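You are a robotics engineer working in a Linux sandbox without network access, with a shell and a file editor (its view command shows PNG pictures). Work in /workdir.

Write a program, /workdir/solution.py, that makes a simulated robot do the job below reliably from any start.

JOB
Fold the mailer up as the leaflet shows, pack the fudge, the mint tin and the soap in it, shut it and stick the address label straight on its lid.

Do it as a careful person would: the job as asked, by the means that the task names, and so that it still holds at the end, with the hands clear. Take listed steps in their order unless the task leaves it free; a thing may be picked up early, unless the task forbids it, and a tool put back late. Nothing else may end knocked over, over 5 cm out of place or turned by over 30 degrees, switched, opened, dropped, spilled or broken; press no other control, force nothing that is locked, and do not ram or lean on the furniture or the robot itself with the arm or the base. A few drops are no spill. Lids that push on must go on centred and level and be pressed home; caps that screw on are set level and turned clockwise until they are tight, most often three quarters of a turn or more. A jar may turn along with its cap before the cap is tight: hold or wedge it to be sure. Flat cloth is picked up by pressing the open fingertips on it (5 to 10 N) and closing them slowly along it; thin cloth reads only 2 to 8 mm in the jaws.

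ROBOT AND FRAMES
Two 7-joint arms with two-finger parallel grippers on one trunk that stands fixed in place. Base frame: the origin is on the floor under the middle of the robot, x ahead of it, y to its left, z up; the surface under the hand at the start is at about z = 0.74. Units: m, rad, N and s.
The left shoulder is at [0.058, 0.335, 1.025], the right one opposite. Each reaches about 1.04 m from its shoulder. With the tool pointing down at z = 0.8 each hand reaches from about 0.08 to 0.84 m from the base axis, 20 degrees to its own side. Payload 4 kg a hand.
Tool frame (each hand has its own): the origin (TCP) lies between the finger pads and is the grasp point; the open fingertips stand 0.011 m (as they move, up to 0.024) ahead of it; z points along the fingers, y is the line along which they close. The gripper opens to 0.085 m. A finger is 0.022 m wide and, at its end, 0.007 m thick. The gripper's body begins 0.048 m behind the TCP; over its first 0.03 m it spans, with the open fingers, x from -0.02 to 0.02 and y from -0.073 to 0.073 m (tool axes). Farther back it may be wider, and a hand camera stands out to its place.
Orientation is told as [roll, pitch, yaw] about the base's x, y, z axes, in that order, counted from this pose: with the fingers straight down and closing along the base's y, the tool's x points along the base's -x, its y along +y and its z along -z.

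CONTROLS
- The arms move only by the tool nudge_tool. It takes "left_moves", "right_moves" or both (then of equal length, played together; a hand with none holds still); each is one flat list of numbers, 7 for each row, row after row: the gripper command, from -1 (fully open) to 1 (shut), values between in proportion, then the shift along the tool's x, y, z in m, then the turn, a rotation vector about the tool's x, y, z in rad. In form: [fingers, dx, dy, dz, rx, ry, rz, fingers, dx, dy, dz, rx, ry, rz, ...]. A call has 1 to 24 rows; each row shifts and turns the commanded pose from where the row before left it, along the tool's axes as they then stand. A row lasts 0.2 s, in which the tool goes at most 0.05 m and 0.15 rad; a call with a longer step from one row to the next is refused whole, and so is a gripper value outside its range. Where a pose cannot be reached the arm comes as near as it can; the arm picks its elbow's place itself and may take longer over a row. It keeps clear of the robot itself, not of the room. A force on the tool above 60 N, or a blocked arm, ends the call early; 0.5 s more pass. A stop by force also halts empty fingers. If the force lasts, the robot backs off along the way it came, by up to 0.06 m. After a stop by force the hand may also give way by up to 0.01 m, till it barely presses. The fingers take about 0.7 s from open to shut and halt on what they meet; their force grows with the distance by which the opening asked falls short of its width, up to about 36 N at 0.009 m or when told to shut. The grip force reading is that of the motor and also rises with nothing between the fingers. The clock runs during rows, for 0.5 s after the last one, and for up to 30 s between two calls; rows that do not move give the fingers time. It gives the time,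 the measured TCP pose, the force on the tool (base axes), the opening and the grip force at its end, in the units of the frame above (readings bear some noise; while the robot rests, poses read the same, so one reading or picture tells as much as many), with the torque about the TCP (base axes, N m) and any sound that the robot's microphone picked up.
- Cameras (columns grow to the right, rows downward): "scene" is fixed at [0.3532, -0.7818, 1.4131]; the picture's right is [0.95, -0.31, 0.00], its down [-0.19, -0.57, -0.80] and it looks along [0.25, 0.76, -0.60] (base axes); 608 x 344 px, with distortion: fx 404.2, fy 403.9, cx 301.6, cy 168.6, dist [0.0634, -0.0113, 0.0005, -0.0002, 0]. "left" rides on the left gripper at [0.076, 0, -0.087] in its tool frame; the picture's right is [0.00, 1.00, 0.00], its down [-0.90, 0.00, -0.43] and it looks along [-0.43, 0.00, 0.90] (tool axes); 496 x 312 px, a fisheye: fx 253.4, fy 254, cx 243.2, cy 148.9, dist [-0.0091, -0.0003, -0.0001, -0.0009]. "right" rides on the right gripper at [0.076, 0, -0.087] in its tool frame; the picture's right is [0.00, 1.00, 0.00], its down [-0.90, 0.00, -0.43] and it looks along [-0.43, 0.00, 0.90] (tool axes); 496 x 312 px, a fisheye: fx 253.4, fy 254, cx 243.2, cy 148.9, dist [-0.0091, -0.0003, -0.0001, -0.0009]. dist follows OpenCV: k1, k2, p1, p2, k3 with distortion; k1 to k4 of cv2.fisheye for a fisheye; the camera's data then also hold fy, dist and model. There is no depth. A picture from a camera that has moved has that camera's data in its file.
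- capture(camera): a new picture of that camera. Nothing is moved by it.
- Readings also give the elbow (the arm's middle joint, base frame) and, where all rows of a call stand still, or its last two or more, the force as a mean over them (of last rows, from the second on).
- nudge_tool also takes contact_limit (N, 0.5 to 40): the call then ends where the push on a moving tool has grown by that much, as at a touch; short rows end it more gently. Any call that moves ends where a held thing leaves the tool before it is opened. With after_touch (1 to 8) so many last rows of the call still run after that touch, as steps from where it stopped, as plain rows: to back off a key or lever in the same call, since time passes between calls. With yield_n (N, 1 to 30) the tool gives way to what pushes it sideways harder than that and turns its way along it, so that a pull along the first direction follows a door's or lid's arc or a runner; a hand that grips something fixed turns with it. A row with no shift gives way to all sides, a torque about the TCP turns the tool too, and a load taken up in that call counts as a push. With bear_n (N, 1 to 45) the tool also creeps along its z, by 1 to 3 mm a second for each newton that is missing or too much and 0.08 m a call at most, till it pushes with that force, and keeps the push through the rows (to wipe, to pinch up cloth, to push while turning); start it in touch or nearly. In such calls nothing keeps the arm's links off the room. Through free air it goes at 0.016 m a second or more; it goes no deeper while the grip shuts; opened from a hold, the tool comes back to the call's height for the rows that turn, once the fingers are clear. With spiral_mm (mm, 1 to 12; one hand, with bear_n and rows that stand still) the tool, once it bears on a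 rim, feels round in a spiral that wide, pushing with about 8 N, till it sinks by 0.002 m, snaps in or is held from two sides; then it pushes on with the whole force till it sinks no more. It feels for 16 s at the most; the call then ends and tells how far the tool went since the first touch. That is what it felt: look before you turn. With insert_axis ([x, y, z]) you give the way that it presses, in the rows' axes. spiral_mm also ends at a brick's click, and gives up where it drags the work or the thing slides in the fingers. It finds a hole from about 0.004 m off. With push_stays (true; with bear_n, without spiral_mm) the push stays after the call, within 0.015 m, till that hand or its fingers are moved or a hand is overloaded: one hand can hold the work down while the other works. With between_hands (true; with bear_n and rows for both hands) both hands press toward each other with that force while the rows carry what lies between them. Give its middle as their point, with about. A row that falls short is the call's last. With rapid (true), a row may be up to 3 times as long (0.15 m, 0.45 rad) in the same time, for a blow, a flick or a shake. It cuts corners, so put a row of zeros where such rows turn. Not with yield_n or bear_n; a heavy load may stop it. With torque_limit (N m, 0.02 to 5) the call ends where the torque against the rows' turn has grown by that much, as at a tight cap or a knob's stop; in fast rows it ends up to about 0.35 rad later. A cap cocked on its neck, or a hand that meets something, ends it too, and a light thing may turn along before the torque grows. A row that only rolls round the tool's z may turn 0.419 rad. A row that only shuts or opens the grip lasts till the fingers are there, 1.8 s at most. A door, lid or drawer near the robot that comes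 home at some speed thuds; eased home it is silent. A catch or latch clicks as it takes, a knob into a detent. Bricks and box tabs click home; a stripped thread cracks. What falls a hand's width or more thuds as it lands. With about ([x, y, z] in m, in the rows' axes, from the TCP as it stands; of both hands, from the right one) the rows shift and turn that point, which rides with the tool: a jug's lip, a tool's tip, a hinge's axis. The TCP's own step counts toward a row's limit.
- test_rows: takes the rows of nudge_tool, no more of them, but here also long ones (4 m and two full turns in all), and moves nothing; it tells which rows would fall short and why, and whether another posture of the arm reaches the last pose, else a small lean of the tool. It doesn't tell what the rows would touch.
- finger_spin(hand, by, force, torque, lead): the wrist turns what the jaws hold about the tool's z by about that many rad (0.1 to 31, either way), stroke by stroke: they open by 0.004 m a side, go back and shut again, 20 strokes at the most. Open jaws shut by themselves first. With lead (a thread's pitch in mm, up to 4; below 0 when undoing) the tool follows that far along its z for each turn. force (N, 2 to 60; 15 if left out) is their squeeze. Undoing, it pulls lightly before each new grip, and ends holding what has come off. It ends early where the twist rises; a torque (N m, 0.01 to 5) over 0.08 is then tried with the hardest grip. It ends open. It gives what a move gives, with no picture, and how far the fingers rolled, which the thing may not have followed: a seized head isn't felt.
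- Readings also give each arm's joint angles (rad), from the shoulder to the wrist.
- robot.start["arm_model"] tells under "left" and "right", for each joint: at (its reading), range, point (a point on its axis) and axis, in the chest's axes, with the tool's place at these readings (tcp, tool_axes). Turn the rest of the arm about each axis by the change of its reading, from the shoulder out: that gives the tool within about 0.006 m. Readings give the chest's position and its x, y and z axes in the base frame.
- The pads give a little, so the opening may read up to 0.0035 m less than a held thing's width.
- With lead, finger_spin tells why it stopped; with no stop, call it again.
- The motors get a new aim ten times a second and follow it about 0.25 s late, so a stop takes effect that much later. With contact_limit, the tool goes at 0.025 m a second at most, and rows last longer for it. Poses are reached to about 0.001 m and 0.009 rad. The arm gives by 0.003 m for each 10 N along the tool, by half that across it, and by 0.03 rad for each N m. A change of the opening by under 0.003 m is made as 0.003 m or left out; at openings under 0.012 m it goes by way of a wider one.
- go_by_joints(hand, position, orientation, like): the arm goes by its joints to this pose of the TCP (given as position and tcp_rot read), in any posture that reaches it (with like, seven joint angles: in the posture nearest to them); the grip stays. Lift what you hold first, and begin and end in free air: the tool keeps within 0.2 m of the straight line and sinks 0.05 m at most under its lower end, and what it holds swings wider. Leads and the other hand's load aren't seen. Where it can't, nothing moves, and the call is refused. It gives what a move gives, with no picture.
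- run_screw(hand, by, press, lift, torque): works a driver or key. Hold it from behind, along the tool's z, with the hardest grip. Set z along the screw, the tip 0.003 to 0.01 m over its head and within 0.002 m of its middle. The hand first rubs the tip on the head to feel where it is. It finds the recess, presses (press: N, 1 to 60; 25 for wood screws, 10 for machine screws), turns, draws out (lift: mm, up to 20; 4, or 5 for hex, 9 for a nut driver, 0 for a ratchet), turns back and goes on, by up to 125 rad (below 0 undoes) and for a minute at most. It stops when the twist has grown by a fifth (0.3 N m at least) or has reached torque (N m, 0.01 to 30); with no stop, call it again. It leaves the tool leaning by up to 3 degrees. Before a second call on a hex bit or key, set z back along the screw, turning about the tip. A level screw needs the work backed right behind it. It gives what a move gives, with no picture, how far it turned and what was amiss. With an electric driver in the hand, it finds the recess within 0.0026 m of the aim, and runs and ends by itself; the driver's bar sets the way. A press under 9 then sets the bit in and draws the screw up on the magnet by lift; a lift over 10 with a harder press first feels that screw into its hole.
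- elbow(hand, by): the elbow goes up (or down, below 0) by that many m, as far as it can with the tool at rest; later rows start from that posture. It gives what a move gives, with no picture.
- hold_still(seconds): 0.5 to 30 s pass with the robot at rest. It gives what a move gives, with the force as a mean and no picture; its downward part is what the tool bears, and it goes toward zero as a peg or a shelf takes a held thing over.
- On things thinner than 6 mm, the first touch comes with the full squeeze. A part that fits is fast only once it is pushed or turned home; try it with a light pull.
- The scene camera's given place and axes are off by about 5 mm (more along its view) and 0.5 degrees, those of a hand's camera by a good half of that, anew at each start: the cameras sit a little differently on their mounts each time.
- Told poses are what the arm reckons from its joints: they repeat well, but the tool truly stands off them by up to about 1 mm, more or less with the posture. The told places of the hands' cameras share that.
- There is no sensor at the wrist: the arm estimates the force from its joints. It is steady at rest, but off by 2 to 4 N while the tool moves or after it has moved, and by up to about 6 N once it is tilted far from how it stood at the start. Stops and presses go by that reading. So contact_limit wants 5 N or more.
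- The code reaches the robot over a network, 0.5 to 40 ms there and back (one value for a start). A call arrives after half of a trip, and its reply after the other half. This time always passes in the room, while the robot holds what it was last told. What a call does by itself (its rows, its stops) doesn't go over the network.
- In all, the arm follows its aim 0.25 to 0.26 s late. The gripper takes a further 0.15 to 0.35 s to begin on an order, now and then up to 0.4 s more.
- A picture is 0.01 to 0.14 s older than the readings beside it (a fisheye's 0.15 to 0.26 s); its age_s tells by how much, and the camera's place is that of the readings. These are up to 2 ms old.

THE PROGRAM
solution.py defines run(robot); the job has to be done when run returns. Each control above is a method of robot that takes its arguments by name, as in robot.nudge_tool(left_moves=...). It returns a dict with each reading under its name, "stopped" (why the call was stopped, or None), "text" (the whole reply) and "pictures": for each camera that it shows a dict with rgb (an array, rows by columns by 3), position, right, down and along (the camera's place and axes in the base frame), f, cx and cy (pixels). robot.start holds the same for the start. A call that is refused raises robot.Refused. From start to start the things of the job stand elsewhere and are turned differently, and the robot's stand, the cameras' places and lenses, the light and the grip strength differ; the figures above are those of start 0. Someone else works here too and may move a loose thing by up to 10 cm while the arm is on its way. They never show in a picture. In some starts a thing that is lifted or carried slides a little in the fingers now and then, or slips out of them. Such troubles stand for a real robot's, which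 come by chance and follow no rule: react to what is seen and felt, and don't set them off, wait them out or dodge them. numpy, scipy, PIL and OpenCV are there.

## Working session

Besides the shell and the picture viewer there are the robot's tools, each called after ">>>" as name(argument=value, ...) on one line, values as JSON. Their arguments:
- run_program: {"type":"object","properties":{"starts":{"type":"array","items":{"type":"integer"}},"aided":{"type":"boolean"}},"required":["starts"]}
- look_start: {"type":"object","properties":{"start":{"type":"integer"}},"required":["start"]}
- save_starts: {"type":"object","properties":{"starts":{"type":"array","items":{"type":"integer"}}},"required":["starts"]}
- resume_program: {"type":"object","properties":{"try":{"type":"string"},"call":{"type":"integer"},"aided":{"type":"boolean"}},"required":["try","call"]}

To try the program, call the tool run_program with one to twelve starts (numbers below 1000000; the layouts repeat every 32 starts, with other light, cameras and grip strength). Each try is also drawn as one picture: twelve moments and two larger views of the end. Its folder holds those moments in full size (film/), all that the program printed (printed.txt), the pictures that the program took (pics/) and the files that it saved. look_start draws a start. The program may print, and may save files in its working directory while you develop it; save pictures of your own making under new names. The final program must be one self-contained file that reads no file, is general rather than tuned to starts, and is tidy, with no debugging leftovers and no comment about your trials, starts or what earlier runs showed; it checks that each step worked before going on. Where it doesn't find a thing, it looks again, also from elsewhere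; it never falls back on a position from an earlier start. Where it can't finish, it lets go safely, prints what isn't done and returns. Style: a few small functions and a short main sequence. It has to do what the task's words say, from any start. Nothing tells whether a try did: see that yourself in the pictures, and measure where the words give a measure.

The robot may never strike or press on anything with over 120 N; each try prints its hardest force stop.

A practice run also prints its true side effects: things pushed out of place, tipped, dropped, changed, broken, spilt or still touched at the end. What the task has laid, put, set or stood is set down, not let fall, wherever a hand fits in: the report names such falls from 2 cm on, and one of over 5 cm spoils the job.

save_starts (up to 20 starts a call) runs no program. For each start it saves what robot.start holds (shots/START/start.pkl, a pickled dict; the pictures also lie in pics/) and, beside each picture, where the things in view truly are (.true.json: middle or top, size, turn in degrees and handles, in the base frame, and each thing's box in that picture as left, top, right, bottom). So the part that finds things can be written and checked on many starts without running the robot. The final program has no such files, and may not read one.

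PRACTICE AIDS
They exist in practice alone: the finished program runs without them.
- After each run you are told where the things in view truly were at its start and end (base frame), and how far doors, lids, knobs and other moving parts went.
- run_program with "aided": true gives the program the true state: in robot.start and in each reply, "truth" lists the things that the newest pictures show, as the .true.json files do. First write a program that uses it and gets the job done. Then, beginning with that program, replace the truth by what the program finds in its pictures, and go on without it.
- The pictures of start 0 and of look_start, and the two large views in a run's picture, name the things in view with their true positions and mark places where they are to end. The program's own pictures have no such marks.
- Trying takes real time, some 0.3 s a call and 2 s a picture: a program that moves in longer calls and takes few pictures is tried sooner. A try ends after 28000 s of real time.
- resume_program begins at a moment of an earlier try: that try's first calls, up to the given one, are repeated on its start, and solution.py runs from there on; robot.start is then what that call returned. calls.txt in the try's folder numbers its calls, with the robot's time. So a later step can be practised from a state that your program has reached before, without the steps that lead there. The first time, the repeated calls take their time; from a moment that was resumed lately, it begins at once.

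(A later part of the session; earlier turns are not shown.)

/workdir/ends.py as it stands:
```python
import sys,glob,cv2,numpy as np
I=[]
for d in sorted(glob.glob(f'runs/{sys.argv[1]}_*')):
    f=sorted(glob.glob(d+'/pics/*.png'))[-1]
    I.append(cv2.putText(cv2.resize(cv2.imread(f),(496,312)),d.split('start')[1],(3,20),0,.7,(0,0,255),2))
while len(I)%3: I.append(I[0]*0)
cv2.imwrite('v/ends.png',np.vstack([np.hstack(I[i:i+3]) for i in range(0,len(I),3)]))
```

View /workdir/v/ends.png

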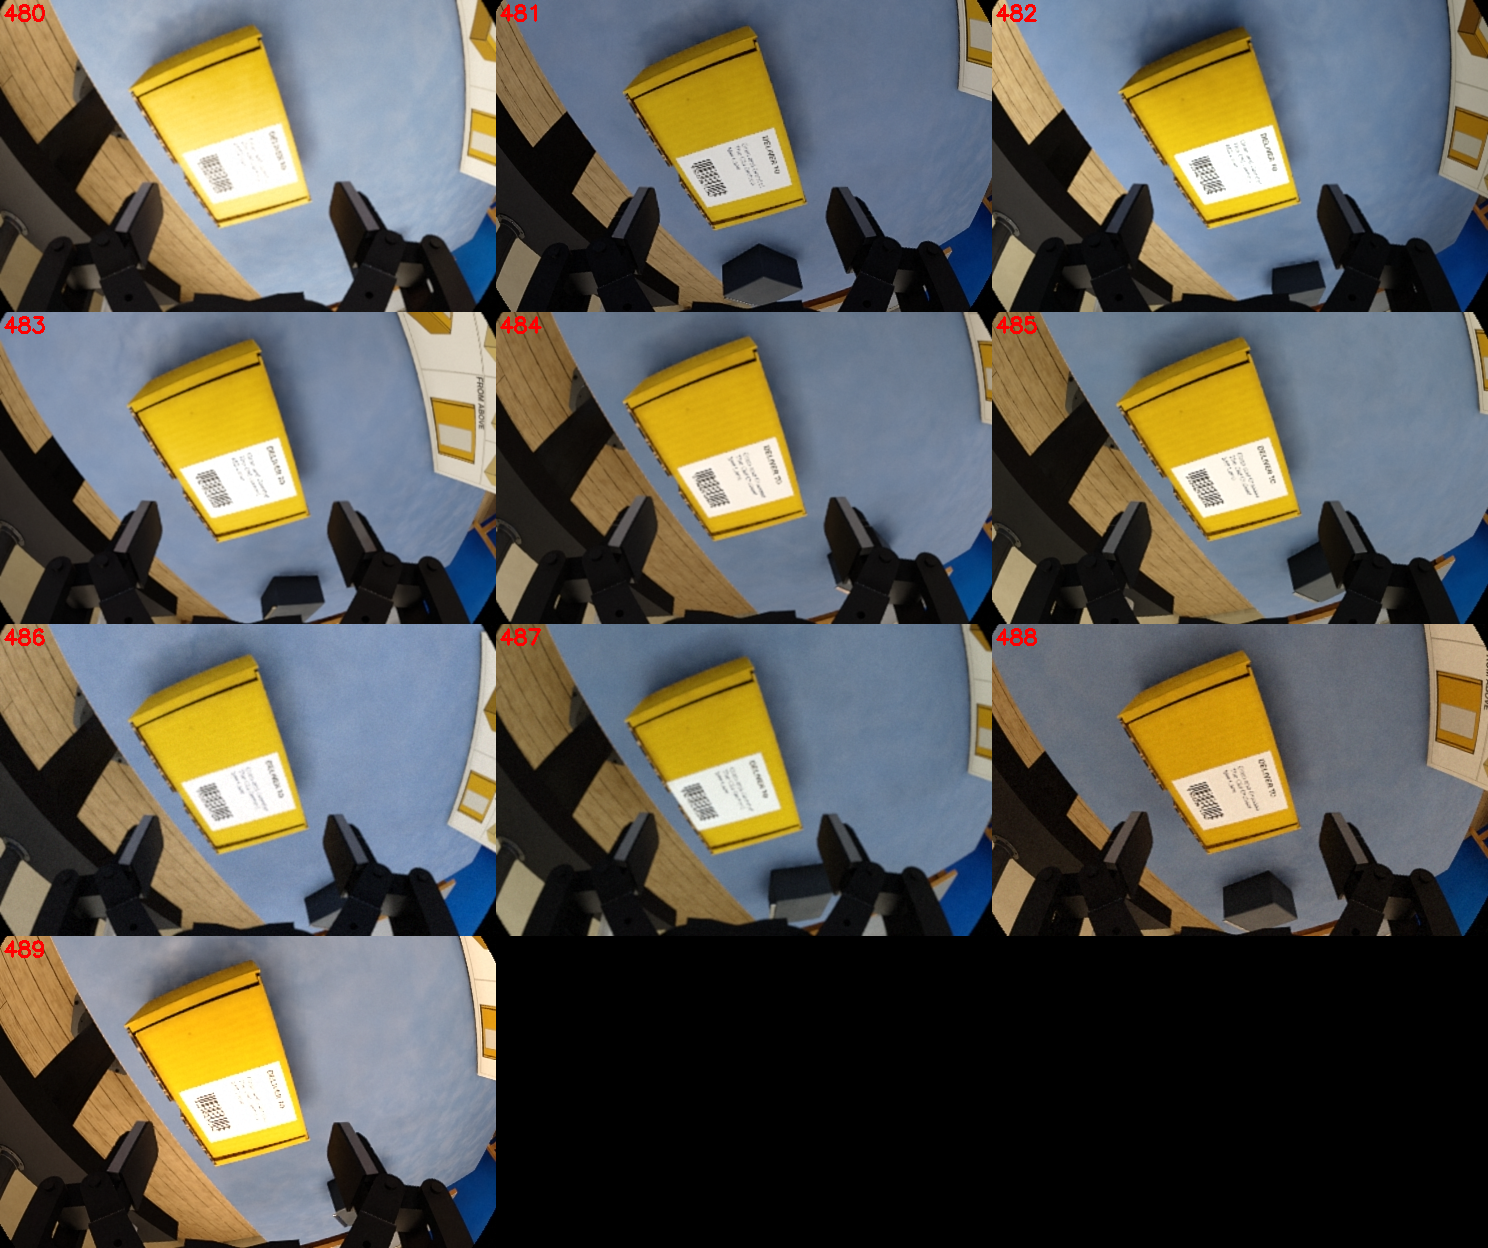

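>>> run_program(starts=[490,491,492,493,494,495,496,497,498,499])

```text
start 490: the program ran to its end; ended at 1044 s after 589 calls; force stops 0; side effects: none; picture: runs/166_start490/film.png
truly, at the start (base frame, m): mailer middle [0.595, 0.086, 0.741], turned -111.0 degrees; fudge middle [0.803, 0.274, 0.748], turned -144.0 degrees; mailer inside top [0.599, 0.084, 0.743], turned -111.0 degrees; mint tin middle [0.568, 0.448, 0.748], turned 5.0 degrees; soap middle [0.525, 0.329, 0.748], turned 100.0 degrees; address label middle [0.568, -0.334, 0.816], turned -107.0 degrees; mailer left inner wall middle [0.668, 0.281, 0.741], turned to 0.0 degrees (shut 90.0, open 0.0); mailer right inner wall middle [0.522, -0.109, 0.741], turned to 0.0 degrees (shut 90.0, open 0.0); mailer right wall top middle [0.535, -0.074, 0.741], turned to 0.0 degrees (shut 90.0, open 0.0); mailer right front ear middle [0.466, 0.004, 0.741], turned to -0.0 degrees (shut 90.0, open 0.0); mailer right outer wall middle [0.548, -0.039, 0.741], turned to -0.0 degrees (shut 90.0, open 0.0); mailer left front ear middle [0.551, 0.232, 0.741], turned to -0.0 degrees (shut 90.0, open 0.0); mailer left wall top middle [0.655, 0.246, 0.741], turned to 0.0 degrees (shut 90.0, open 0.0); mailer left outer wall middle [0.642, 0.21, 0.741], turned to -0.0 degrees (shut 90.0, open 0.0); mailer right back ear middle [0.639, -0.06, 0.741], turned to 0.0 degrees (shut 90.0, open 0.0); mailer front wall middle [0.508, 0.118, 0.741], turned to 0.0 degrees (shut 90.0, open 0.0)
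truly, at the end (base frame, m): address label middle [0.535, 0.008, 0.81], turned -91.0 degrees
truly, parts that move: mailer left inner wall turns from 90 (shut) to 0 (open) degrees: 0 at the start, 0 to 154.5 on the way, 89.7 at the end; mailer right inner wall turns from 90 (shut) to 0 (open) degrees: 0 at the start, -0.2 to 154.6 on the way, 89.6 at the end; mailer right wall top turns from 90 (shut) to 0 (open) degrees: 0 at the start, 0 to 94.1 on the way, 89.8 at the end; mailer right front ear turns from 90 (shut) to 0 (open) degrees: -0 at the start, -1.6 to 157.7 on the way, 89.6 at the end; mailer right outer wall turns from 90 (shut) to 0 (open) degrees: -0 at the start, -0 to 90.5 on the way, 89.6 at the end; mailer left front ear turns from 90 (shut) to 0 (open) degrees: -0 at the start, -16.4 to 155.1 on the way, 89.5 at the end; mailer left wall top turns from 90 (shut) to 0 (open) degrees: 0 at the start, 0 to 94 on the way, 89.7 at the end; mailer left outer wall turns from 90 (shut) to 0 (open) degrees: -0 at the start, -0 to 90.5 on the way, 89.6 at the end

start 491: the program ran to its end; ended at 1055 s after 564 calls; force stops 0; side effects: none; picture: runs/166_start491/film.png
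truly, at the start (base frame, m): mailer middle [0.583, 0.173, 0.741], turned -59.0 degrees; fudge middle [0.822, 0.453, 0.748], turned 68.0 degrees; mailer inside top [0.586, 0.175, 0.743], turned -59.0 degrees; mint tin middle [0.713, 0.578, 0.748], turned -95.0 degrees; soap middle [0.59, 0.565, 0.748], turned 177.0 degrees; address label middle [0.621, -0.279, 0.816], turned -108.0 degrees; mailer left inner wall middle [0.476, 0.352, 0.741], turned to 0.0 degrees (shut 90.0, open 0.0); mailer left wall top middle [0.495, 0.32, 0.741], turned to -0.0 degrees (shut 90.0, open 0.0); mailer left back ear middle [0.599, 0.325, 0.741], turned to 0.0 degrees (shut 90.0, open 0.0); mailer left lid wing middle [0.684, 0.365, 0.741], turned to 0.0 degrees (shut 90.0, open 0.0); mailer left outer wall middle [0.514, 0.287, 0.741], turned to -0.0 degrees (shut 90.0, open 0.0); mailer front wall middle [0.503, 0.125, 0.741], turned to 0.0 degrees (shut 90.0, open 0.0); mailer right front ear middle [0.566, 0.022, 0.741], turned to -0.0 degrees (shut 90.0, open 0.0); mailer left front ear middle [0.441, 0.23, 0.741], turned to -0.0 degrees (shut 90.0, open 0.0); mailer lid middle [0.742, 0.269, 0.741], turned to -0.0 degrees (shut 90.0, open 0.0); mailer back wall middle [0.663, 0.222, 0.741], turned to -0.0 degrees (shut 90.0, open 0.0)
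truly, at the end (base frame, m): address label middle [0.533, 0.002, 0.81], turned -90.0 degrees
truly, parts that move: mailer left inner wall turns from 90 (shut) to 0 (open) degrees: 0 at the start, 0 to 154.6 on the way, 89.8 at the end; mailer left wall top turns from 90 (shut) to 0 (open) degrees: -0 at the start, -0 to 94 on the way, 89.6 at the end; mailer left back ear turns from 90 (shut) to 0 (open) degrees: 0 at the start, -17.7 to 152.5 on the way, 89.5 at the end; mailer left lid wing turns from 90 (shut) to 0 (open) degrees: 0 at the start, 0 to 159.8 on the way, 89.2 at the end; mailer left outer wall turns from 90 (shut) to 0 (open) degrees: -0 at the start, -0 to 90.5 on the way, 89.6 at the end; mailer front wall turns from 90 (shut) to 0 (open) degrees: 0 at the start, 0 to 143.7 on the way, 89.4 at the end; mailer right front ear turns from 90 (shut) to 0 (open) degrees: -0 at the start, -4.8 to 155.8 on the way, 89.7 at the end; mailer left front ear turns from 90 (shut) to 0 (open) degrees: -0 at the start, -17.4 to 157.1 on the way, 89.5 at the end

start 492: the program ran to its end; ended at 1009 s after 559 calls; force stops 0; side effects: none; picture: runs/166_start492/film.png
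truly, at the start (base frame, m): mailer middle [0.581, 0.041, 0.741], turned -11.0 degrees; fudge middle [0.779, 0.334, 0.748], turned 154.0 degrees; mailer inside top [0.582, 0.045, 0.743], turned -11.0 degrees; mint tin middle [0.601, 0.42, 0.748], turned 24.0 degrees; soap middle [0.495, 0.506, 0.748], turned 63.0 degrees; address label middle [0.564, -0.39, 0.816], turned -112.0 degrees; mailer left front ear middle [0.444, -0.026, 0.741], turned to -0.0 degrees (shut 90.0, open 0.0); mailer left wall top middle [0.413, 0.074, 0.741], turned to -0.0 degrees (shut 90.0, open 0.0); mailer left inner wall middle [0.377, 0.081, 0.741], turned to -0.0 degrees (shut 90.0, open 0.0); mailer left outer wall middle [0.45, 0.067, 0.741], turned to -0.0 degrees (shut 90.0, open 0.0); mailer tuck flap middle [0.633, 0.31, 0.741], turned to -0.0 degrees (shut 90.0, open 0.0); mailer front wall middle [0.563, -0.05, 0.741], turned to 0.0 degrees (shut 90.0, open 0.0); mailer left back ear middle [0.479, 0.155, 0.741], turned to 0.0 degrees (shut 90.0, open 0.0); mailer left lid wing middle [0.505, 0.245, 0.741], turned to 0.0 degrees (shut 90.0, open 0.0); mailer lid middle [0.616, 0.224, 0.741], turned to -0.0 degrees (shut 90.0, open 0.0); mailer back wall middle [0.599, 0.133, 0.741], turned to -0.0 degrees (shut 90.0, open 0.0)
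truly, at the end (base frame, m): address label middle [0.538, 0.003, 0.81], turned -91.0 degrees
truly, parts that move: mailer left front ear turns from 90 (shut) to 0 (open) degrees: -0 at the start, -15.9 to 155.9 on the way, 89.5 at the end; mailer left wall top turns from 90 (shut) to 0 (open) degrees: -0 at the start, -0 to 92.6 on the way, 87.7 at the end; mailer left inner wall turns from 90 (shut) to 0 (open) degrees: -0 at the start, -0 to 154.5 on the way, 91.7 at the end; mailer left outer wall turns from 90 (shut) to 0 (open) degrees: -0 at the start, -0 to 90.5 on the way, 89.6 at the end; mailer tuck flap turns from 90 (shut) to 0 (open) degrees: -0 at the start, -0.3 to 134 on the way, 88.1 at the end; mailer front wall turns from 90 (shut) to 0 (open) degrees: 0 at the start, 0 to 143.2 on the way, 89.4 at the end; mailer left back ear turns from 90 (shut) to 0 (open) degrees: 0 at the start, -17.6 to 151.5 on the way, 89.5 at the end; mailer left lid wing turns from 90 (shut) to 0 (open) degrees: 0 at the start, 0 to 160.6 on the way, 89.2 at the end

start 493: the program ran to its end; ended at 1050 s after 593 calls; force stops 0; side effects: none; picture: runs/166_start493/film.png
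truly, at the start (base frame, m): mailer middle [0.545, -0.205, 0.741], turned -30.0 degrees; fudge middle [0.453, 0.086, 0.748], turned 165.0 degrees; mailer inside top [0.547, -0.201, 0.743], turned -30.0 degrees; mint tin middle [0.66, 0.157, 0.748], turned -96.0 degrees; soap middle [0.479, 0.366, 0.748], turned -151.0 degrees; address label middle [0.497, -0.449, 0.816], turned -88.0 degrees; mailer left lid wing middle [0.539, 0.012, 0.741], turned to 0.0 degrees (shut 90.0, open 0.0); mailer front wall middle [0.498, -0.286, 0.741], turned to 0.0 degrees (shut 90.0, open 0.0); mailer left front ear middle [0.393, -0.224, 0.741], turned to -0.0 degrees (shut 90.0, open 0.0); mailer tuck flap middle [0.681, 0.033, 0.741], turned to -0.0 degrees (shut 90.0, open 0.0); label feeder middle [0.53, -0.447, 0.777], turned -88.0 degrees; mailer left outer wall middle [0.429, -0.139, 0.741], turned to -0.0 degrees (shut 90.0, open 0.0); mailer left back ear middle [0.485, -0.064, 0.741], turned to 0.0 degrees (shut 90.0, open 0.0); mailer lid middle [0.637, -0.044, 0.741], turned to -0.0 degrees (shut 90.0, open 0.0); mailer right front ear middle [0.604, -0.345, 0.741], turned to -0.0 degrees (shut 90.0, open 0.0); mailer left wall top middle [0.396, -0.12, 0.741], turned to -0.0 degrees (shut 90.0, open 0.0)
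truly, at the end (base frame, m): address label middle [0.539, 0.0, 0.81], turned -90.0 degrees
truly, parts that move: mailer left lid wing turns from 90 (shut) to 0 (open) degrees: 0 at the start, 0 to 161.2 on the way, 89.2 at the end; mailer front wall turns from 90 (shut) to 0 (open) degrees: 0 at the start, 0 to 143.6 on the way, 89.4 at the end; mailer left front ear turns from 90 (shut) to 0 (open) degrees: -0 at the start, -16.6 to 156.9 on the way, 89.5 at the end; mailer tuck flap turns from 90 (shut) to 0 (open) degrees: -0 at the start, -0 to 128.9 on the way, 88.1 at the end; mailer left outer wall turns from 90 (shut) to 0 (open) degrees: -0 at the start, -0 to 90.5 on the way, 89.6 at the end; mailer left back ear turns from 90 (shut) to 0 (open) degrees: 0 at the start, -18 to 150.4 on the way, 89.5 at the end; mailer lid turns from 90 (shut) to 0 (open) degrees: -0 at the start, -3.9 to 91.5 on the way, 91.5 at the end; mailer right front ear turns from 90 (shut) to 0 (open) degrees: -0 at the start, -4.3 to 157.3 on the way, 89.6 at the end

start 494: the program ran to its end; ended at 1041 s after 582 calls; force stops 0; side effects: none; picture: runs/166_start494/film.png
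truly, at the start (base frame, m): mailer middle [0.626, -0.009, 0.741], turned 172.0 degrees; fudge middle [0.652, 0.381, 0.748], turned 177.0 degrees; mailer inside top [0.626, -0.013, 0.743], turned 172.0 degrees; mint tin middle [0.521, 0.284, 0.748], turned 28.0 degrees; soap middle [0.774, 0.214, 0.748], turned -169.0 degrees; address label middle [0.645, -0.457, 0.816], turned -70.0 degrees; mailer right lid wing middle [0.49, -0.178, 0.741], turned to 0.0 degrees (shut 90.0, open 0.0); mailer lid middle [0.602, -0.193, 0.741], turned to -0.0 degrees (shut 90.0, open 0.0); mailer tuck flap middle [0.59, -0.28, 0.741], turned to -0.0 degrees (shut 90.0, open 0.0); mailer right back ear middle [0.494, -0.084, 0.741], turned to 0.0 degrees (shut 90.0, open 0.0); mailer back wall middle [0.614, -0.102, 0.741], turned to -0.0 degrees (shut 90.0, open 0.0); mailer left lid wing middle [0.713, -0.208, 0.741], turned to 0.0 degrees (shut 90.0, open 0.0); mailer right outer wall middle [0.494, 0.009, 0.741], turned to -0.0 degrees (shut 90.0, open 0.0); mailer right wall top middle [0.457, 0.014, 0.741], turned to -0.0 degrees (shut 90.0, open 0.0); mailer right inner wall middle [0.42, 0.019, 0.741], turned to -0.0 degrees (shut 90.0, open 0.0); label feeder middle [0.676, -0.446, 0.777], turned -70.0 degrees
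truly, at the end (base frame, m): address label middle [0.536, 0.002, 0.81], turned -91.0 degrees
truly, parts that move: mailer right lid wing turns from 90 (shut) to 0 (open) degrees: 0 at the start, 0 to 158.5 on the way, 93.8 at the end; mailer lid turns from 90 (shut) to 0 (open) degrees: -0 at the start, -3.6 to 91.5 on the way, 91.5 at the end; mailer tuck flap turns from 90 (shut) to 0 (open) degrees: -0 at the start, -0 to 129.5 on the way, 88.1 at the end; mailer right back ear turns from 90 (shut) to 0 (open) degrees: 0 at the start, -6 to 152.2 on the way, 89.5 at the end; mailer back wall turns from 90 (shut) to 0 (open) degrees: -0 at the start, -0.1 to 143.9 on the way, 90.8 at the end; mailer left lid wing turns from 90 (shut) to 0 (open) degrees: 0 at the start, 0 to 163.1 on the way, 90.3 at the end; mailer right outer wall turns from 90 (shut) to 0 (open) degrees: -0 at the start, -0 to 90.5 on the way, 89.6 at the end; mailer right wall top turns from 90 (shut) to 0 (open) degrees: -0 at the start, -0 to 94 on the way, 90.4 at the end

start 495: the program ran to its end; ended at 986 s after 540 calls; force stops 0; side effects: none; picture: runs/166_start495/film.png
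truly, at the start (base frame, m): mailer middle [0.496, 0.001, 0.741], turned -93.0 degrees; fudge middle [0.788, 0.175, 0.748], turned -34.0 degrees; mailer inside top [0.5, 0.0, 0.743], turned -93.0 degrees; mint tin middle [0.607, 0.335, 0.748], turned -77.0 degrees; soap middle [0.72, 0.339, 0.748], turned -93.0 degrees; address label middle [0.537, -0.445, 0.816], turned -80.0 degrees; mailer right inner wall middle [0.486, -0.207, 0.741], turned to 0.0 degrees (shut 90.0, open 0.0); mailer right wall top middle [0.488, -0.17, 0.741], turned to 0.0 degrees (shut 90.0, open 0.0); mailer right outer wall middle [0.49, -0.132, 0.741], turned to -0.0 degrees (shut 90.0, open 0.0); mailer left inner wall middle [0.507, 0.208, 0.741], turned to 0.0 degrees (shut 90.0, open 0.0); mailer right back ear middle [0.582, -0.125, 0.741], turned to 0.0 degrees (shut 90.0, open 0.0); mailer left wall top middle [0.505, 0.171, 0.741], turned to 0.0 degrees (shut 90.0, open 0.0); mailer right front ear middle [0.398, -0.116, 0.741], turned to -0.0 degrees (shut 90.0, open 0.0); mailer left outer wall middle [0.503, 0.133, 0.741], turned to -0.0 degrees (shut 90.0, open 0.0); mailer right lid wing middle [0.676, -0.121, 0.741], turned to 0.0 degrees (shut 90.0, open 0.0); mailer left front ear middle [0.41, 0.126, 0.741], turned to -0.0 degrees (shut 90.0, open 0.0)
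truly, at the end (base frame, m): address label middle [0.537, 0.002, 0.81], turned -89.0 degrees
truly, parts that move: mailer right inner wall turns from 90 (shut) to 0 (open) degrees: 0 at the start, 0 to 154.6 on the way, 88.8 at the end; mailer right wall top turns from 90 (shut) to 0 (open) degrees: 0 at the start, 0 to 92.6 on the way, 90.6 at the end; mailer right outer wall turns from 90 (shut) to 0 (open) degrees: -0 at the start, -0 to 90.5 on the way, 89.6 at the end; mailer left inner wall turns from 90 (shut) to 0 (open) degrees: 0 at the start, 0 to 154.6 on the way, 94.8 at the end; mailer right back ear turns from 90 (shut) to 0 (open) degrees: 0 at the start, -5.2 to 149.3 on the way, 89.5 at the end; mailer left wall top turns from 90 (shut) to 0 (open) degrees: 0 at the start, 0 to 89.6 on the way, 84.6 at the end; mailer right front ear turns from 90 (shut) to 0 (open) degrees: -0 at the start, -6.6 to 157.3 on the way, 89.7 at the end; mailer left outer wall turns from 90 (shut) to 0 (open) degrees: -0 at the start, -0 to 90.5 on the way, 89.6 at the end

start 496: the program ran to its end; ended at 1045 s after 590 calls; force stops 0; side effects: none; picture: runs/166_start496/film.png
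truly, at the start (base frame, m): mailer middle [0.58, -0.083, 0.741], turned -9.0 degrees; fudge middle [0.687, 0.426, 0.748], turned -1.0 degrees; mailer inside top [0.581, -0.079, 0.743], turned -9.0 degrees; mint tin middle [0.397, 0.107, 0.748], turned -81.0 degrees; soap middle [0.629, 0.288, 0.748], turned -160.0 degrees; address label middle [0.441, -0.389, 0.816], turned -75.0 degrees; mailer front wall middle [0.565, -0.175, 0.741], turned to 0.0 degrees (shut 90.0, open 0.0); mailer left front ear middle [0.446, -0.154, 0.741], turned to -0.0 degrees (shut 90.0, open 0.0); label feeder middle [0.473, -0.38, 0.777], turned -75.0 degrees; mailer left outer wall middle [0.449, -0.061, 0.741], turned to -0.0 degrees (shut 90.0, open 0.0); mailer left wall top middle [0.411, -0.055, 0.741], turned to -0.0 degrees (shut 90.0, open 0.0); mailer right front ear middle [0.685, -0.193, 0.741], turned to -0.0 degrees (shut 90.0, open 0.0); mailer left inner wall middle [0.375, -0.05, 0.741], turned to -0.0 degrees (shut 90.0, open 0.0); mailer left lid wing middle [0.498, 0.119, 0.741], turned to 0.0 degrees (shut 90.0, open 0.0); mailer back wall middle [0.595, 0.01, 0.741], turned to -0.0 degrees (shut 90.0, open 0.0); mailer right outer wall middle [0.711, -0.104, 0.741], turned to -0.0 degrees (shut 90.0, open 0.0)
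truly, at the end (base frame, m): address label middle [0.536, 0.003, 0.81], turned -91.0 degrees
truly, parts that move: mailer front wall turns from 90 (shut) to 0 (open) degrees: 0 at the start, -0.1 to 143.4 on the way, 89.4 at the end; mailer left front ear turns from 90 (shut) to 0 (open) degrees: -0 at the start, -16.9 to 156.7 on the way, 89.5 at the end; mailer left outer wall turns from 90 (shut) to 0 (open) degrees: -0 at the start, -0 to 90.5 on the way, 89.6 at the end; mailer left wall top turns from 90 (shut) to 0 (open) degrees: -0 at the start, -0 to 94 on the way, 89.4 at the end; mailer right front ear turns from 90 (shut) to 0 (open) degrees: -0 at the start, -1 to 157 on the way, 89.7 at the end; mailer left inner wall turns from 90 (shut) to 0 (open) degrees: -0 at the start, -0 to 154.5 on the way, 90.1 at the end; mailer left lid wing turns from 90 (shut) to 0 (open) degrees: 0 at the start, 0 to 161.2 on the way, 89.3 at the end; mailer back wall turns from 90 (shut) to 0 (open) degrees: -0 at the start, -0 to 143.3 on the way, 90.8 at the end

start 497: the program ran to its end; ended at 1050 s after 589 calls; force stops 0; side effects: none; picture: runs/166_start497/film.png
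truly, at the start (base frame, m): mailer middle [0.527, 0.079, 0.741], turned -103.0 degrees; fudge middle [0.626, 0.457, 0.748], turned -88.0 degrees; mailer inside top [0.531, 0.078, 0.743], turned -103.0 degrees; mint tin middle [0.707, 0.326, 0.748], turned 136.0 degrees; soap middle [0.455, 0.33, 0.748], turned 109.0 degrees; address label middle [0.519, -0.302, 0.816], turned -127.0 degrees; mailer right outer wall middle [0.498, -0.051, 0.741], turned to -0.0 degrees (shut 90.0, open 0.0); mailer right wall top middle [0.489, -0.087, 0.741], turned to 0.0 degrees (shut 90.0, open 0.0); mailer right front ear middle [0.411, -0.019, 0.741], turned to -0.0 degrees (shut 90.0, open 0.0); mailer right inner wall middle [0.481, -0.124, 0.741], turned to 0.0 degrees (shut 90.0, open 0.0); mailer right back ear middle [0.59, -0.06, 0.741], turned to 0.0 degrees (shut 90.0, open 0.0); mailer front wall middle [0.436, 0.1, 0.741], turned to 0.0 degrees (shut 90.0, open 0.0); mailer back wall middle [0.619, 0.058, 0.741], turned to -0.0 degrees (shut 90.0, open 0.0); mailer left inner wall middle [0.573, 0.282, 0.741], turned to 0.0 degrees (shut 90.0, open 0.0); mailer right lid wing middle [0.683, -0.072, 0.741], turned to 0.0 degrees (shut 90.0, open 0.0); mailer left wall top middle [0.565, 0.246, 0.741], turned to 0.0 degrees (shut 90.0, open 0.0)
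truly, at the end (base frame, m): address label middle [0.537, 0.002, 0.81], turned -91.0 degrees
truly, parts that move: mailer right outer wall turns from 90 (shut) to 0 (open) degrees: -0 at the start, -0 to 90.5 on the way, 89.6 at the end; mailer right wall top turns from 90 (shut) to 0 (open) degrees: 0 at the start, 0 to 94.1 on the way, 90.5 at the end; mailer right front ear turns from 90 (shut) to 0 (open) degrees: -0 at the start, -4.5 to 156.4 on the way, 89.7 at the end; mailer right inner wall turns from 90 (shut) to 0 (open) degrees: 0 at the start, -0.2 to 154.7 on the way, 88.9 at the end; mailer right back ear turns from 90 (shut) to 0 (open) degrees: 0 at the start, -5.5 to 152.7 on the way, 89.5 at the end; mailer front wall turns from 90 (shut) to 0 (open) degrees: 0 at the start, 0 to 143.6 on the way, 89.4 at the end; mailer back wall turns from 90 (shut) to 0 (open) degrees: -0 at the start, -0.1 to 143.7 on the way, 90.8 at the end; mailer left inner wall turns from 90 (shut) to 0 (open) degrees: 0 at the start, 0 to 154.5 on the way, 89.9 at the end

start 498: the program ran to its end; ended at 1091 s after 612 calls; force stops 0; side effects: none; picture: runs/166_start498/film.png
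truly, at the start (base frame, m): mailer middle [0.634, 0.065, 0.741], turned 140.0 degrees; fudge middle [0.733, 0.349, 0.748], turned 84.0 degrees; mailer inside top [0.631, 0.062, 0.743], turned 140.0 degrees; mint tin middle [0.508, 0.338, 0.748], turned -108.0 degrees; soap middle [0.456, 0.428, 0.748], turned 169.0 degrees; address label middle [0.518, -0.36, 0.816], turned -90.0 degrees; mailer lid middle [0.516, -0.078, 0.741], turned to -0.0 degrees (shut 90.0, open 0.0); mailer tuck flap middle [0.46, -0.146, 0.741], turned to -0.0 degrees (shut 90.0, open 0.0); mailer right lid wing middle [0.429, -0.007, 0.741], turned to 0.0 degrees (shut 90.0, open 0.0); mailer back wall middle [0.574, -0.007, 0.741], turned to -0.0 degrees (shut 90.0, open 0.0); mailer right back ear middle [0.482, 0.071, 0.741], turned to 0.0 degrees (shut 90.0, open 0.0); mailer left lid wing middle [0.603, -0.15, 0.741], turned to 0.0 degrees (shut 90.0, open 0.0); mailer right inner wall middle [0.473, 0.197, 0.741], turned to 0.0 degrees (shut 90.0, open 0.0); mailer right front ear middle [0.599, 0.213, 0.741], turned to -0.0 degrees (shut 90.0, open 0.0); mailer right wall top middle [0.502, 0.174, 0.741], turned to 0.0 degrees (shut 90.0, open 0.0); mailer left back ear middle [0.669, -0.083, 0.741], turned to 0.0 degrees (shut 90.0, open 0.0)
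truly, at the end (base frame, m): address label middle [0.536, 0.003, 0.81], turned -91.0 degrees
truly, parts that move: mailer lid turns from 90 (shut) to 0 (open) degrees: -0 at the start, -3.4 to 91.5 on the way, 91.5 at the end; mailer tuck flap turns from 90 (shut) to 0 (open) degrees: -0 at the start, -0 to 127.5 on the way, 88.1 at the end; mailer right lid wing turns from 90 (shut) to 0 (open) degrees: 0 at the start, 0 to 157.3 on the way, 92.3 at the end; mailer back wall turns from 90 (shut) to 0 (open) degrees: -0 at the start, -0.1 to 143.6 on the way, 90.8 at the end; mailer right back ear turns from 90 (shut) to 0 (open) degrees: 0 at the start, -5.1 to 152 on the way, 89.5 at the end; mailer left lid wing turns from 90 (shut) to 0 (open) degrees: 0 at the start, 0 to 159.4 on the way, 89.2 at the end; mailer right inner wall turns from 90 (shut) to 0 (open) degrees: 0 at the start, -0.1 to 154.6 on the way, 88.9 at the end; mailer right front ear turns from 90 (shut) to 0 (open) degrees: -0 at the start, -4.6 to 157.2 on the way, 89.7 at the end

start 499: the program ran to its end; ended at 1054 s after 584 calls; force stops 0; side effects: none; picture: runs/166_start499/film.png
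truly, at the start (base frame, m): mailer middle [0.55, -0.092, 0.741], turned -77.0 degrees; fudge middle [0.611, 0.241, 0.748], turned -161.0 degrees; mailer inside top [0.554, -0.091, 0.743], turned -77.0 degrees; mint tin middle [0.575, 0.364, 0.748], turned 138.0 degrees; soap middle [0.728, 0.177, 0.748], turned 177.0 degrees; address label middle [0.718, -0.457, 0.816], turned -52.0 degrees; mailer right front ear middle [0.488, -0.231, 0.741], turned to -0.0 degrees (shut 90.0, open 0.0); mailer right outer wall middle [0.58, -0.222, 0.741], turned to -0.0 degrees (shut 90.0, open 0.0); mailer right wall top middle [0.588, -0.259, 0.741], turned to 0.0 degrees (shut 90.0, open 0.0); mailer front wall middle [0.46, -0.113, 0.741], turned to 0.0 degrees (shut 90.0, open 0.0); mailer right inner wall middle [0.597, -0.295, 0.741], turned to 0.0 degrees (shut 90.0, open 0.0); mailer left inner wall middle [0.504, 0.111, 0.741], turned to 0.0 degrees (shut 90.0, open 0.0); mailer right back ear middle [0.667, -0.19, 0.741], turned to 0.0 degrees (shut 90.0, open 0.0); mailer left wall top middle [0.512, 0.075, 0.741], turned to 0.0 degrees (shut 90.0, open 0.0); mailer back wall middle [0.642, -0.071, 0.741], turned to -0.0 degrees (shut 90.0, open 0.0); mailer left outer wall middle [0.521, 0.038, 0.741], turned to -0.0 degrees (shut 90.0, open 0.0)
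truly, at the end (base frame, m): address label middle [0.536, 0.006, 0.81], turned -91.0 degrees
truly, parts that move: mailer right front ear turns from 90 (shut) to 0 (open) degrees: -0 at the start, -3.5 to 157.5 on the way, 89.7 at the end; mailer right outer wall turns from 90 (shut) to 0 (open) degrees: -0 at the start, -0 to 90.5 on the way, 89.6 at the end; mailer right wall top turns from 90 (shut) to 0 (open) degrees: 0 at the start, 0 to 94 on the way, 90.2 at the end; mailer front wall turns from 90 (shut) to 0 (open) degrees: 0 at the start, 0 to 143.6 on the way, 89.4 at the end; mailer right inner wall turns from 90 (shut) to 0 (open) degrees: 0 at the start, -0.1 to 154.6 on the way, 89.2 at the end; mailer left inner wall turns from 90 (shut) to 0 (open) degrees: 0 at the start, 0 to 154.5 on the way, 89.5 at the end; mailer right back ear turns from 90 (shut) to 0 (open) degrees: 0 at the start, -4.8 to 152.6 on the way, 89.5 at the end; mailer left wall top turns from 90 (shut) to 0 (open) degrees: 0 at the start, 0 to 94 on the way, 89.9 at the end
```

```bash
cd /workdir && python3 ends.py 166 && for d in runs/166_*; do echo "$d: $(cat $d/printed.txt | tr '\n' '|' | cut -c1-300)  left pics: $(ls $d/pics/*left.png | wc -l) right: $(ls $d/pics/*right.png | wc -l)"; done; grep -n -i "click" solution.py; ls runs/166_start495; head -5 runs/166_start495/calls.txt | cut -c1-200
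```

```text
runs/166_start490:   left pics: 66 right: 39
runs/166_start491:   left pics: 60 right: 40
runs/166_start492:   left pics: 58 right: 43
runs/166_start493:   left pics: 67 right: 40
runs/166_start494:   left pics: 64 right: 41
runs/166_start495:   left pics: 59 right: 36
runs/166_start496:   left pics: 65 right: 42
runs/166_start497:   left pics: 66 right: 39
runs/166_start498:   left pics: 69 right: 42
runs/166_start499:   left pics: 65 right: 39
925:    return 'click' in bot.heard and bot.mailer['outer', side] > 60
calls.txt
film
film.png
pics
printed.txt
solution.py
1 1.8 s nudge_tool
2 3.5 s nudge_tool
3 4.4 s nudge_tool
4 5.4 s hold_still
5 5.4 s capture
```

View /workdir/v/ends.png

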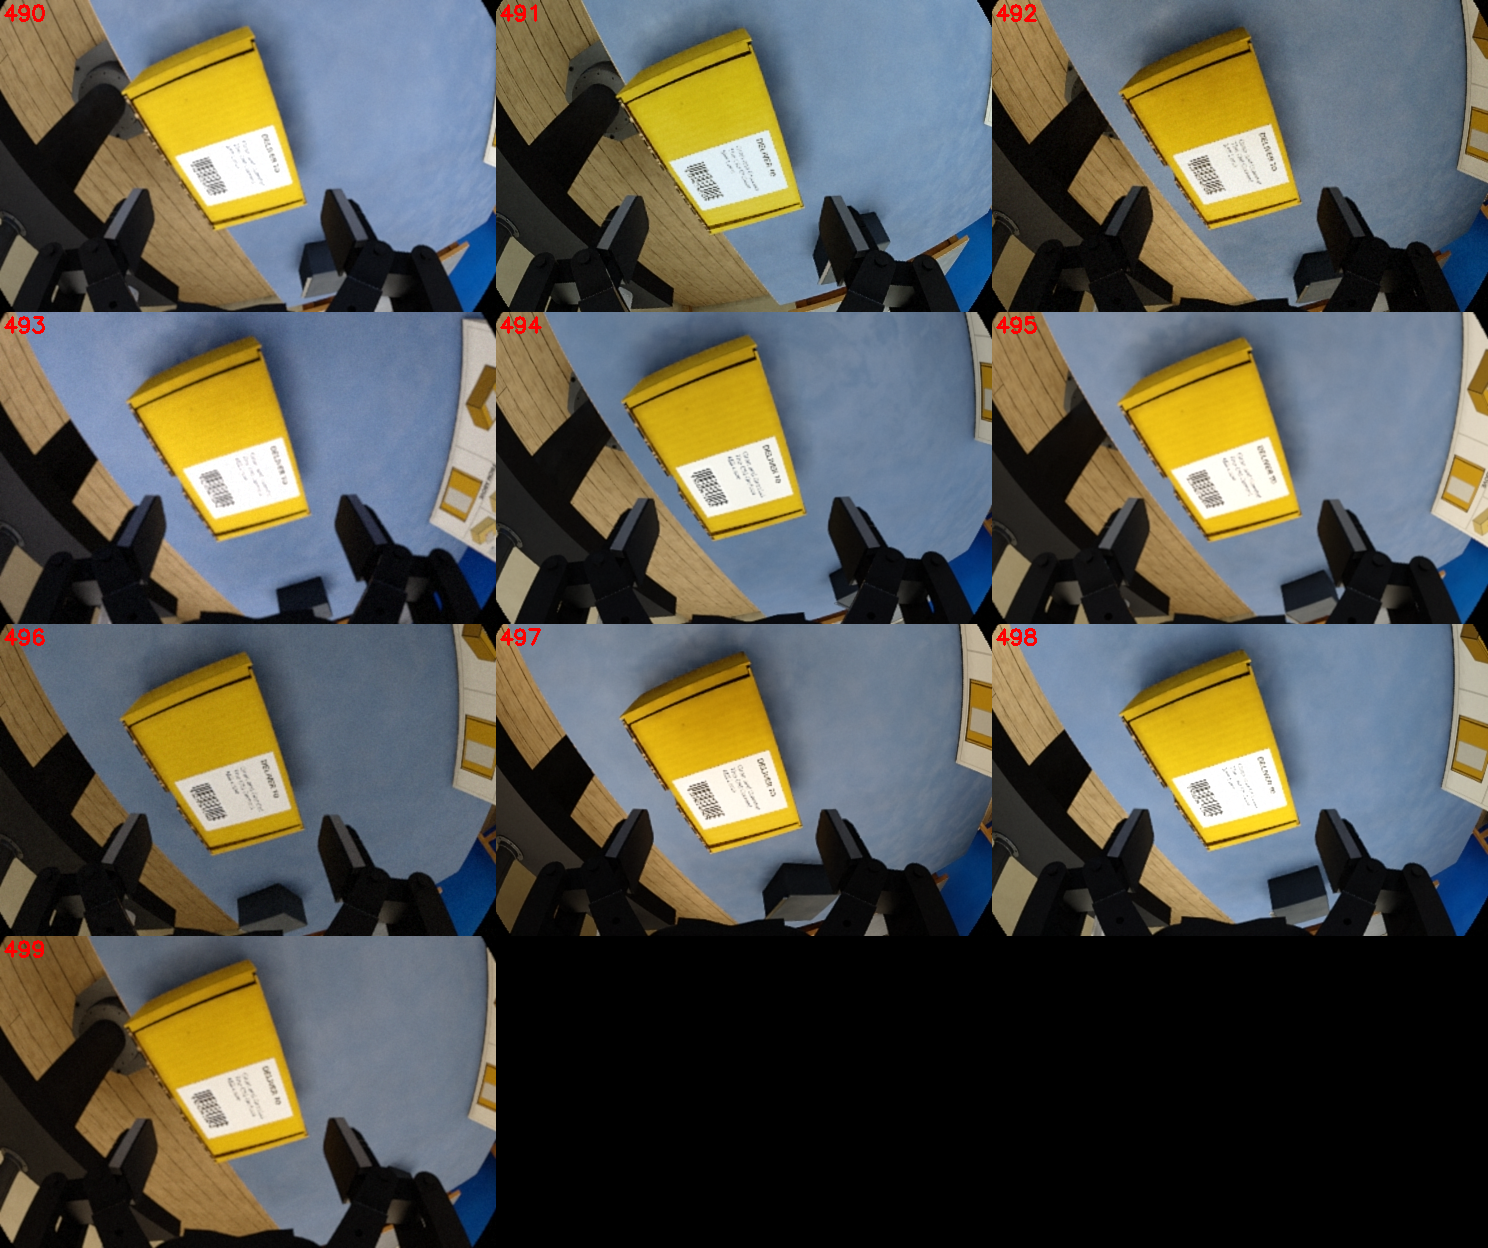

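View /workdir/runs/166_start495/film.png

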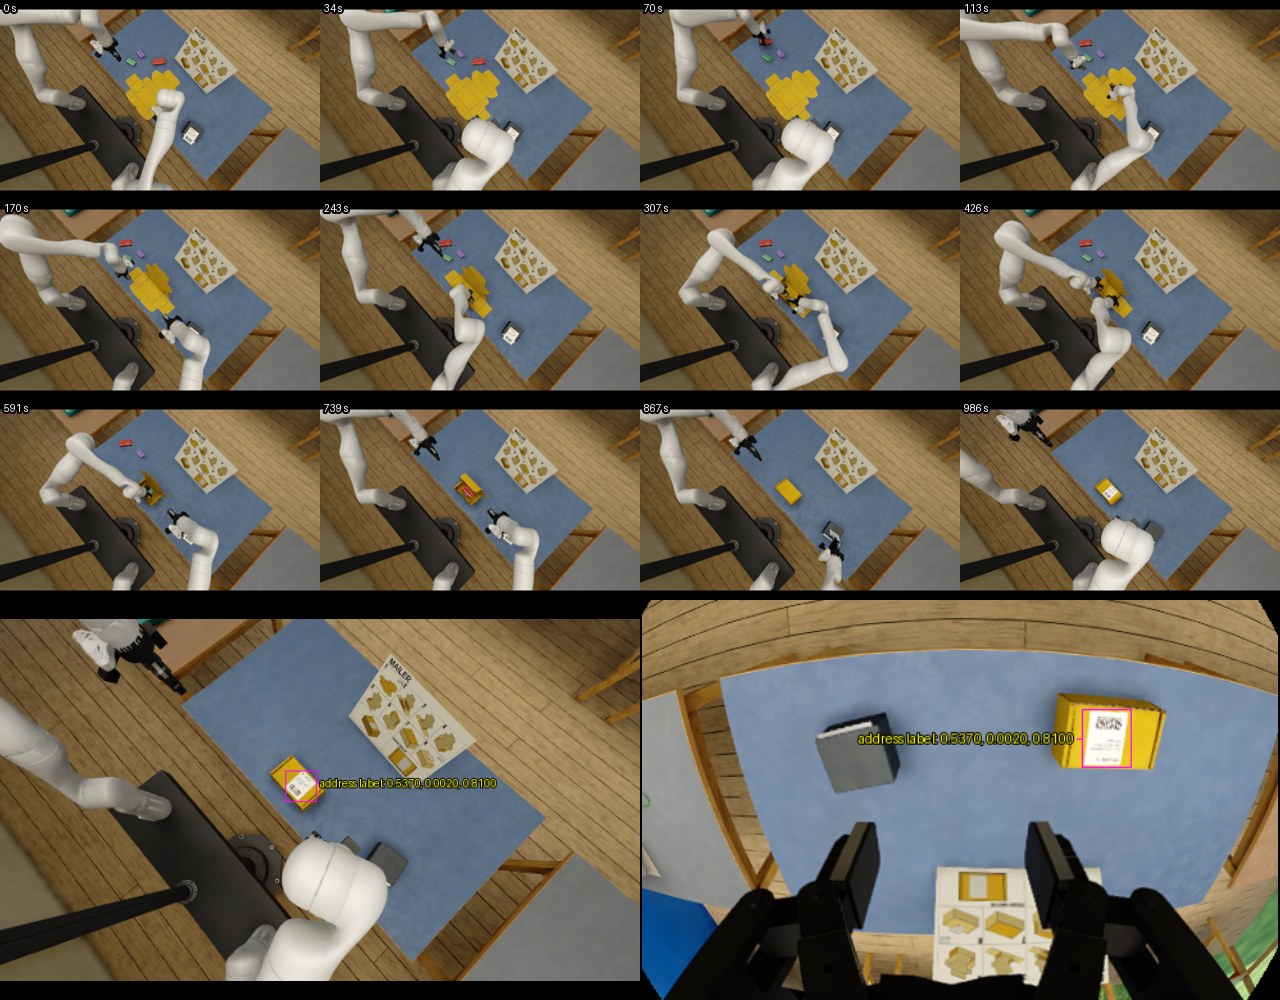

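```bash
cd /workdir && sed -n 895,945p solution.py; echo ......; sed -n 1205,1256p solution.py; md5sum solution.py runs/166_start495/solution.py runs/165_start480/solution.py runs/164_start500/solution.py
```

```text
                @ shift(y=side * opening / 2))

    def under(a, opening):
        return outside(0.064 * cos(a), 0.06 * sin(a), opening, 60)

    def inside(x, z, opening=0.019):
        return box @ tip(side * x, 0.012, z, 0, -side * 4, -24, opening) @ shift(y=-side * opening / 2)

    box = bot.box
    bot.go(side, OPEN, *[outside(x, z, OPEN, 60) for x, z in ((0.14, 0.11), (0.125, 0.013), (0.11, 0.013))])
    bot.go(side, under(13, OPEN), step=0.02)
    bot.go(side, *[under(a, OPEN) for a in range(20, 61, 10)])
    bot.go(side, 0.036, *[under(60, opening) for opening in (OPEN, 0.06, 0.036)])
    bot.go(side, *[under(a, 0.036) for a in (70, 80, 90)])
    bot.go(side, *[outside(0, 0.05 + lean / 6000, 0.036, lean) for lean in range(55, -1, -5)])
    bot.go(side, outside(0, 0.04, 0.036), outside(0, 0.022, 0.036), step=0.008)
    bot.go(side, SHUT, *[outside(0, 0.022, opening) for opening in np.linspace(0.036, 0.009, 5)])
    bot.wait(4)
    bot.go(side, 0.019, inside(0.092, 0.02))
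    bot.go(side, inside(0.1, 0.02))
    bot.go(side, inside(0.1, 0.003), 0.013, step=0.004)
    for z in np.arange(0, -0.025, -0.003):
        if norm(bot.read(side, 'ft_force')) < PRESS:
            bot.go(side, inside(0.1, z))
    bot.wait(3)
    bot.go(side, inside(0.091, 0.02))
    bot.go(side, 0.04)
    bot.go(side, inside(0.075, 0.12, 0.04))
    bot.mailer.update({(crease, side): 90 for crease in ('outer', 'top', 'inner')})
    bot.look(('wall', BACK), ('outer', side), hands=[side])
    return 'click' in bot.heard and bot.mailer['outer', side] > 60


def until(step, bot, *args, tries=3):
    """Repeat a step until its own check finds it done."""
    if not any(step(bot, *args) for _ in range(tries)):
        raise Failed(f"{step.__name__.replace('_', ' ')} did not work")


def fold_side(bot, side):
    clamp(bot, -side)
    bot.look(*WALLS, hands=[side])
    bot.heard = ''
    for step in (bend_inner, lift_outer, roll_in):
        until(step, bot, side)
    if side == LEFT:  # pressing the other ears down draws the front and back walls in against the finished side
        bot.go(RIGHT, up(bot.aim[RIGHT], -0.018), bot.aim[RIGHT], step=0.003)
    else:
        bot.go(LEFT, up(bot.packing_place @ inv(bot.box) @ bot.aim[LEFT], 0.003), step=0.012)
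        bot.mailer.update(x=point(bot.packing_place)[0], y=point(bot.packing_place)[1], yaw=-90)
    let_go(bot, -side)
......
        label, roll = reach_label(bot)
        peel_label(bot, label, roll)
        bot.look(hands=[LEFT])
        aim = lay_label(bot, roll)
    except Slipped:
        bot.taken = {}
        bot.go(RIGHT, up(bot.aim[RIGHT], 0.05))
        return False
    hold(bot, LEFT, on_label(bot, 0, 0.025, 0), SPREAD)
    bot.taken = {}
    bot.go(RIGHT, 0.012, bot.aim[RIGHT] @ shift(y=0.006))
    bot.go(RIGHT, aim @ by_tab(roll, -0.03, 0.025, 50) @ shift(y=0.006), step=0.005)
    bot.go(RIGHT, aim @ by_tab(roll, -0.05, 0.08), bot.perch(RIGHT))
    with rim_held(bot):
        rub_label(bot)
    bot.go(LEFT, OPEN, bot.box @ LABEL_PLACE @ LABEL_VIEW)
    offset = label_offset(bot, LEFT, bot.box @ LABEL_PLACE)
    if not near(offset, 0.015, 5) or abs(point(LABEL_PLACE @ offset)[1]) > 0.01:
        raise Failed('the label does not lie straight and wholly on the lid')
    return True


def label_mailer(bot):
    until(stick_label, bot)


# ---------------------------------------------------------------- the job

def withdraw(bot):
    """Put back what a hand still carries, let go of the mailer and take the hands clear."""
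    for hand in HANDS:
        with contextlib.suppress(Failed, bot.robot.Refused):
            if hand in bot.taken:
                pose = bot.taken.pop(hand)
                bot.go(hand, up(bot.aim[hand], 0.08), up(pose, 0.1), pose, step=0.02)
                bot.go(hand, bot.opening[hand] + 0.025)
            if point(bot.aim[hand])[2] < TABLE + 0.23:
                let_go(bot, hand)
                bot.go(hand, shift(y=-hand * 0.1) @ bot.aim[hand])
            bot.go(hand, overview(hand))


def run(robot):
    bot = Bot(robot)
    steps = [lay_out, fold_tray, pack_goods, shut_mailer, label_mailer]
    try:
        while steps:
            steps[0](bot)
            del steps[0]
    except (Failed, robot.Refused) as why:
        print(f'Stopped: {why}. Not done:', ', '.join(step.__name__.replace('_', ' ') for step in steps))
    withdraw(bot)
1d9ffabdaa8df1e0e7047bf58b495141  solution.py
1d9ffabdaa8df1e0e7047bf58b495141  runs/166_start495/solution.py
1d9ffabdaa8df1e0e7047bf58b495141  runs/165_start480/solution.py
1d9ffabdaa8df1e0e7047bf58b495141  runs/164_start500/solution.py
```

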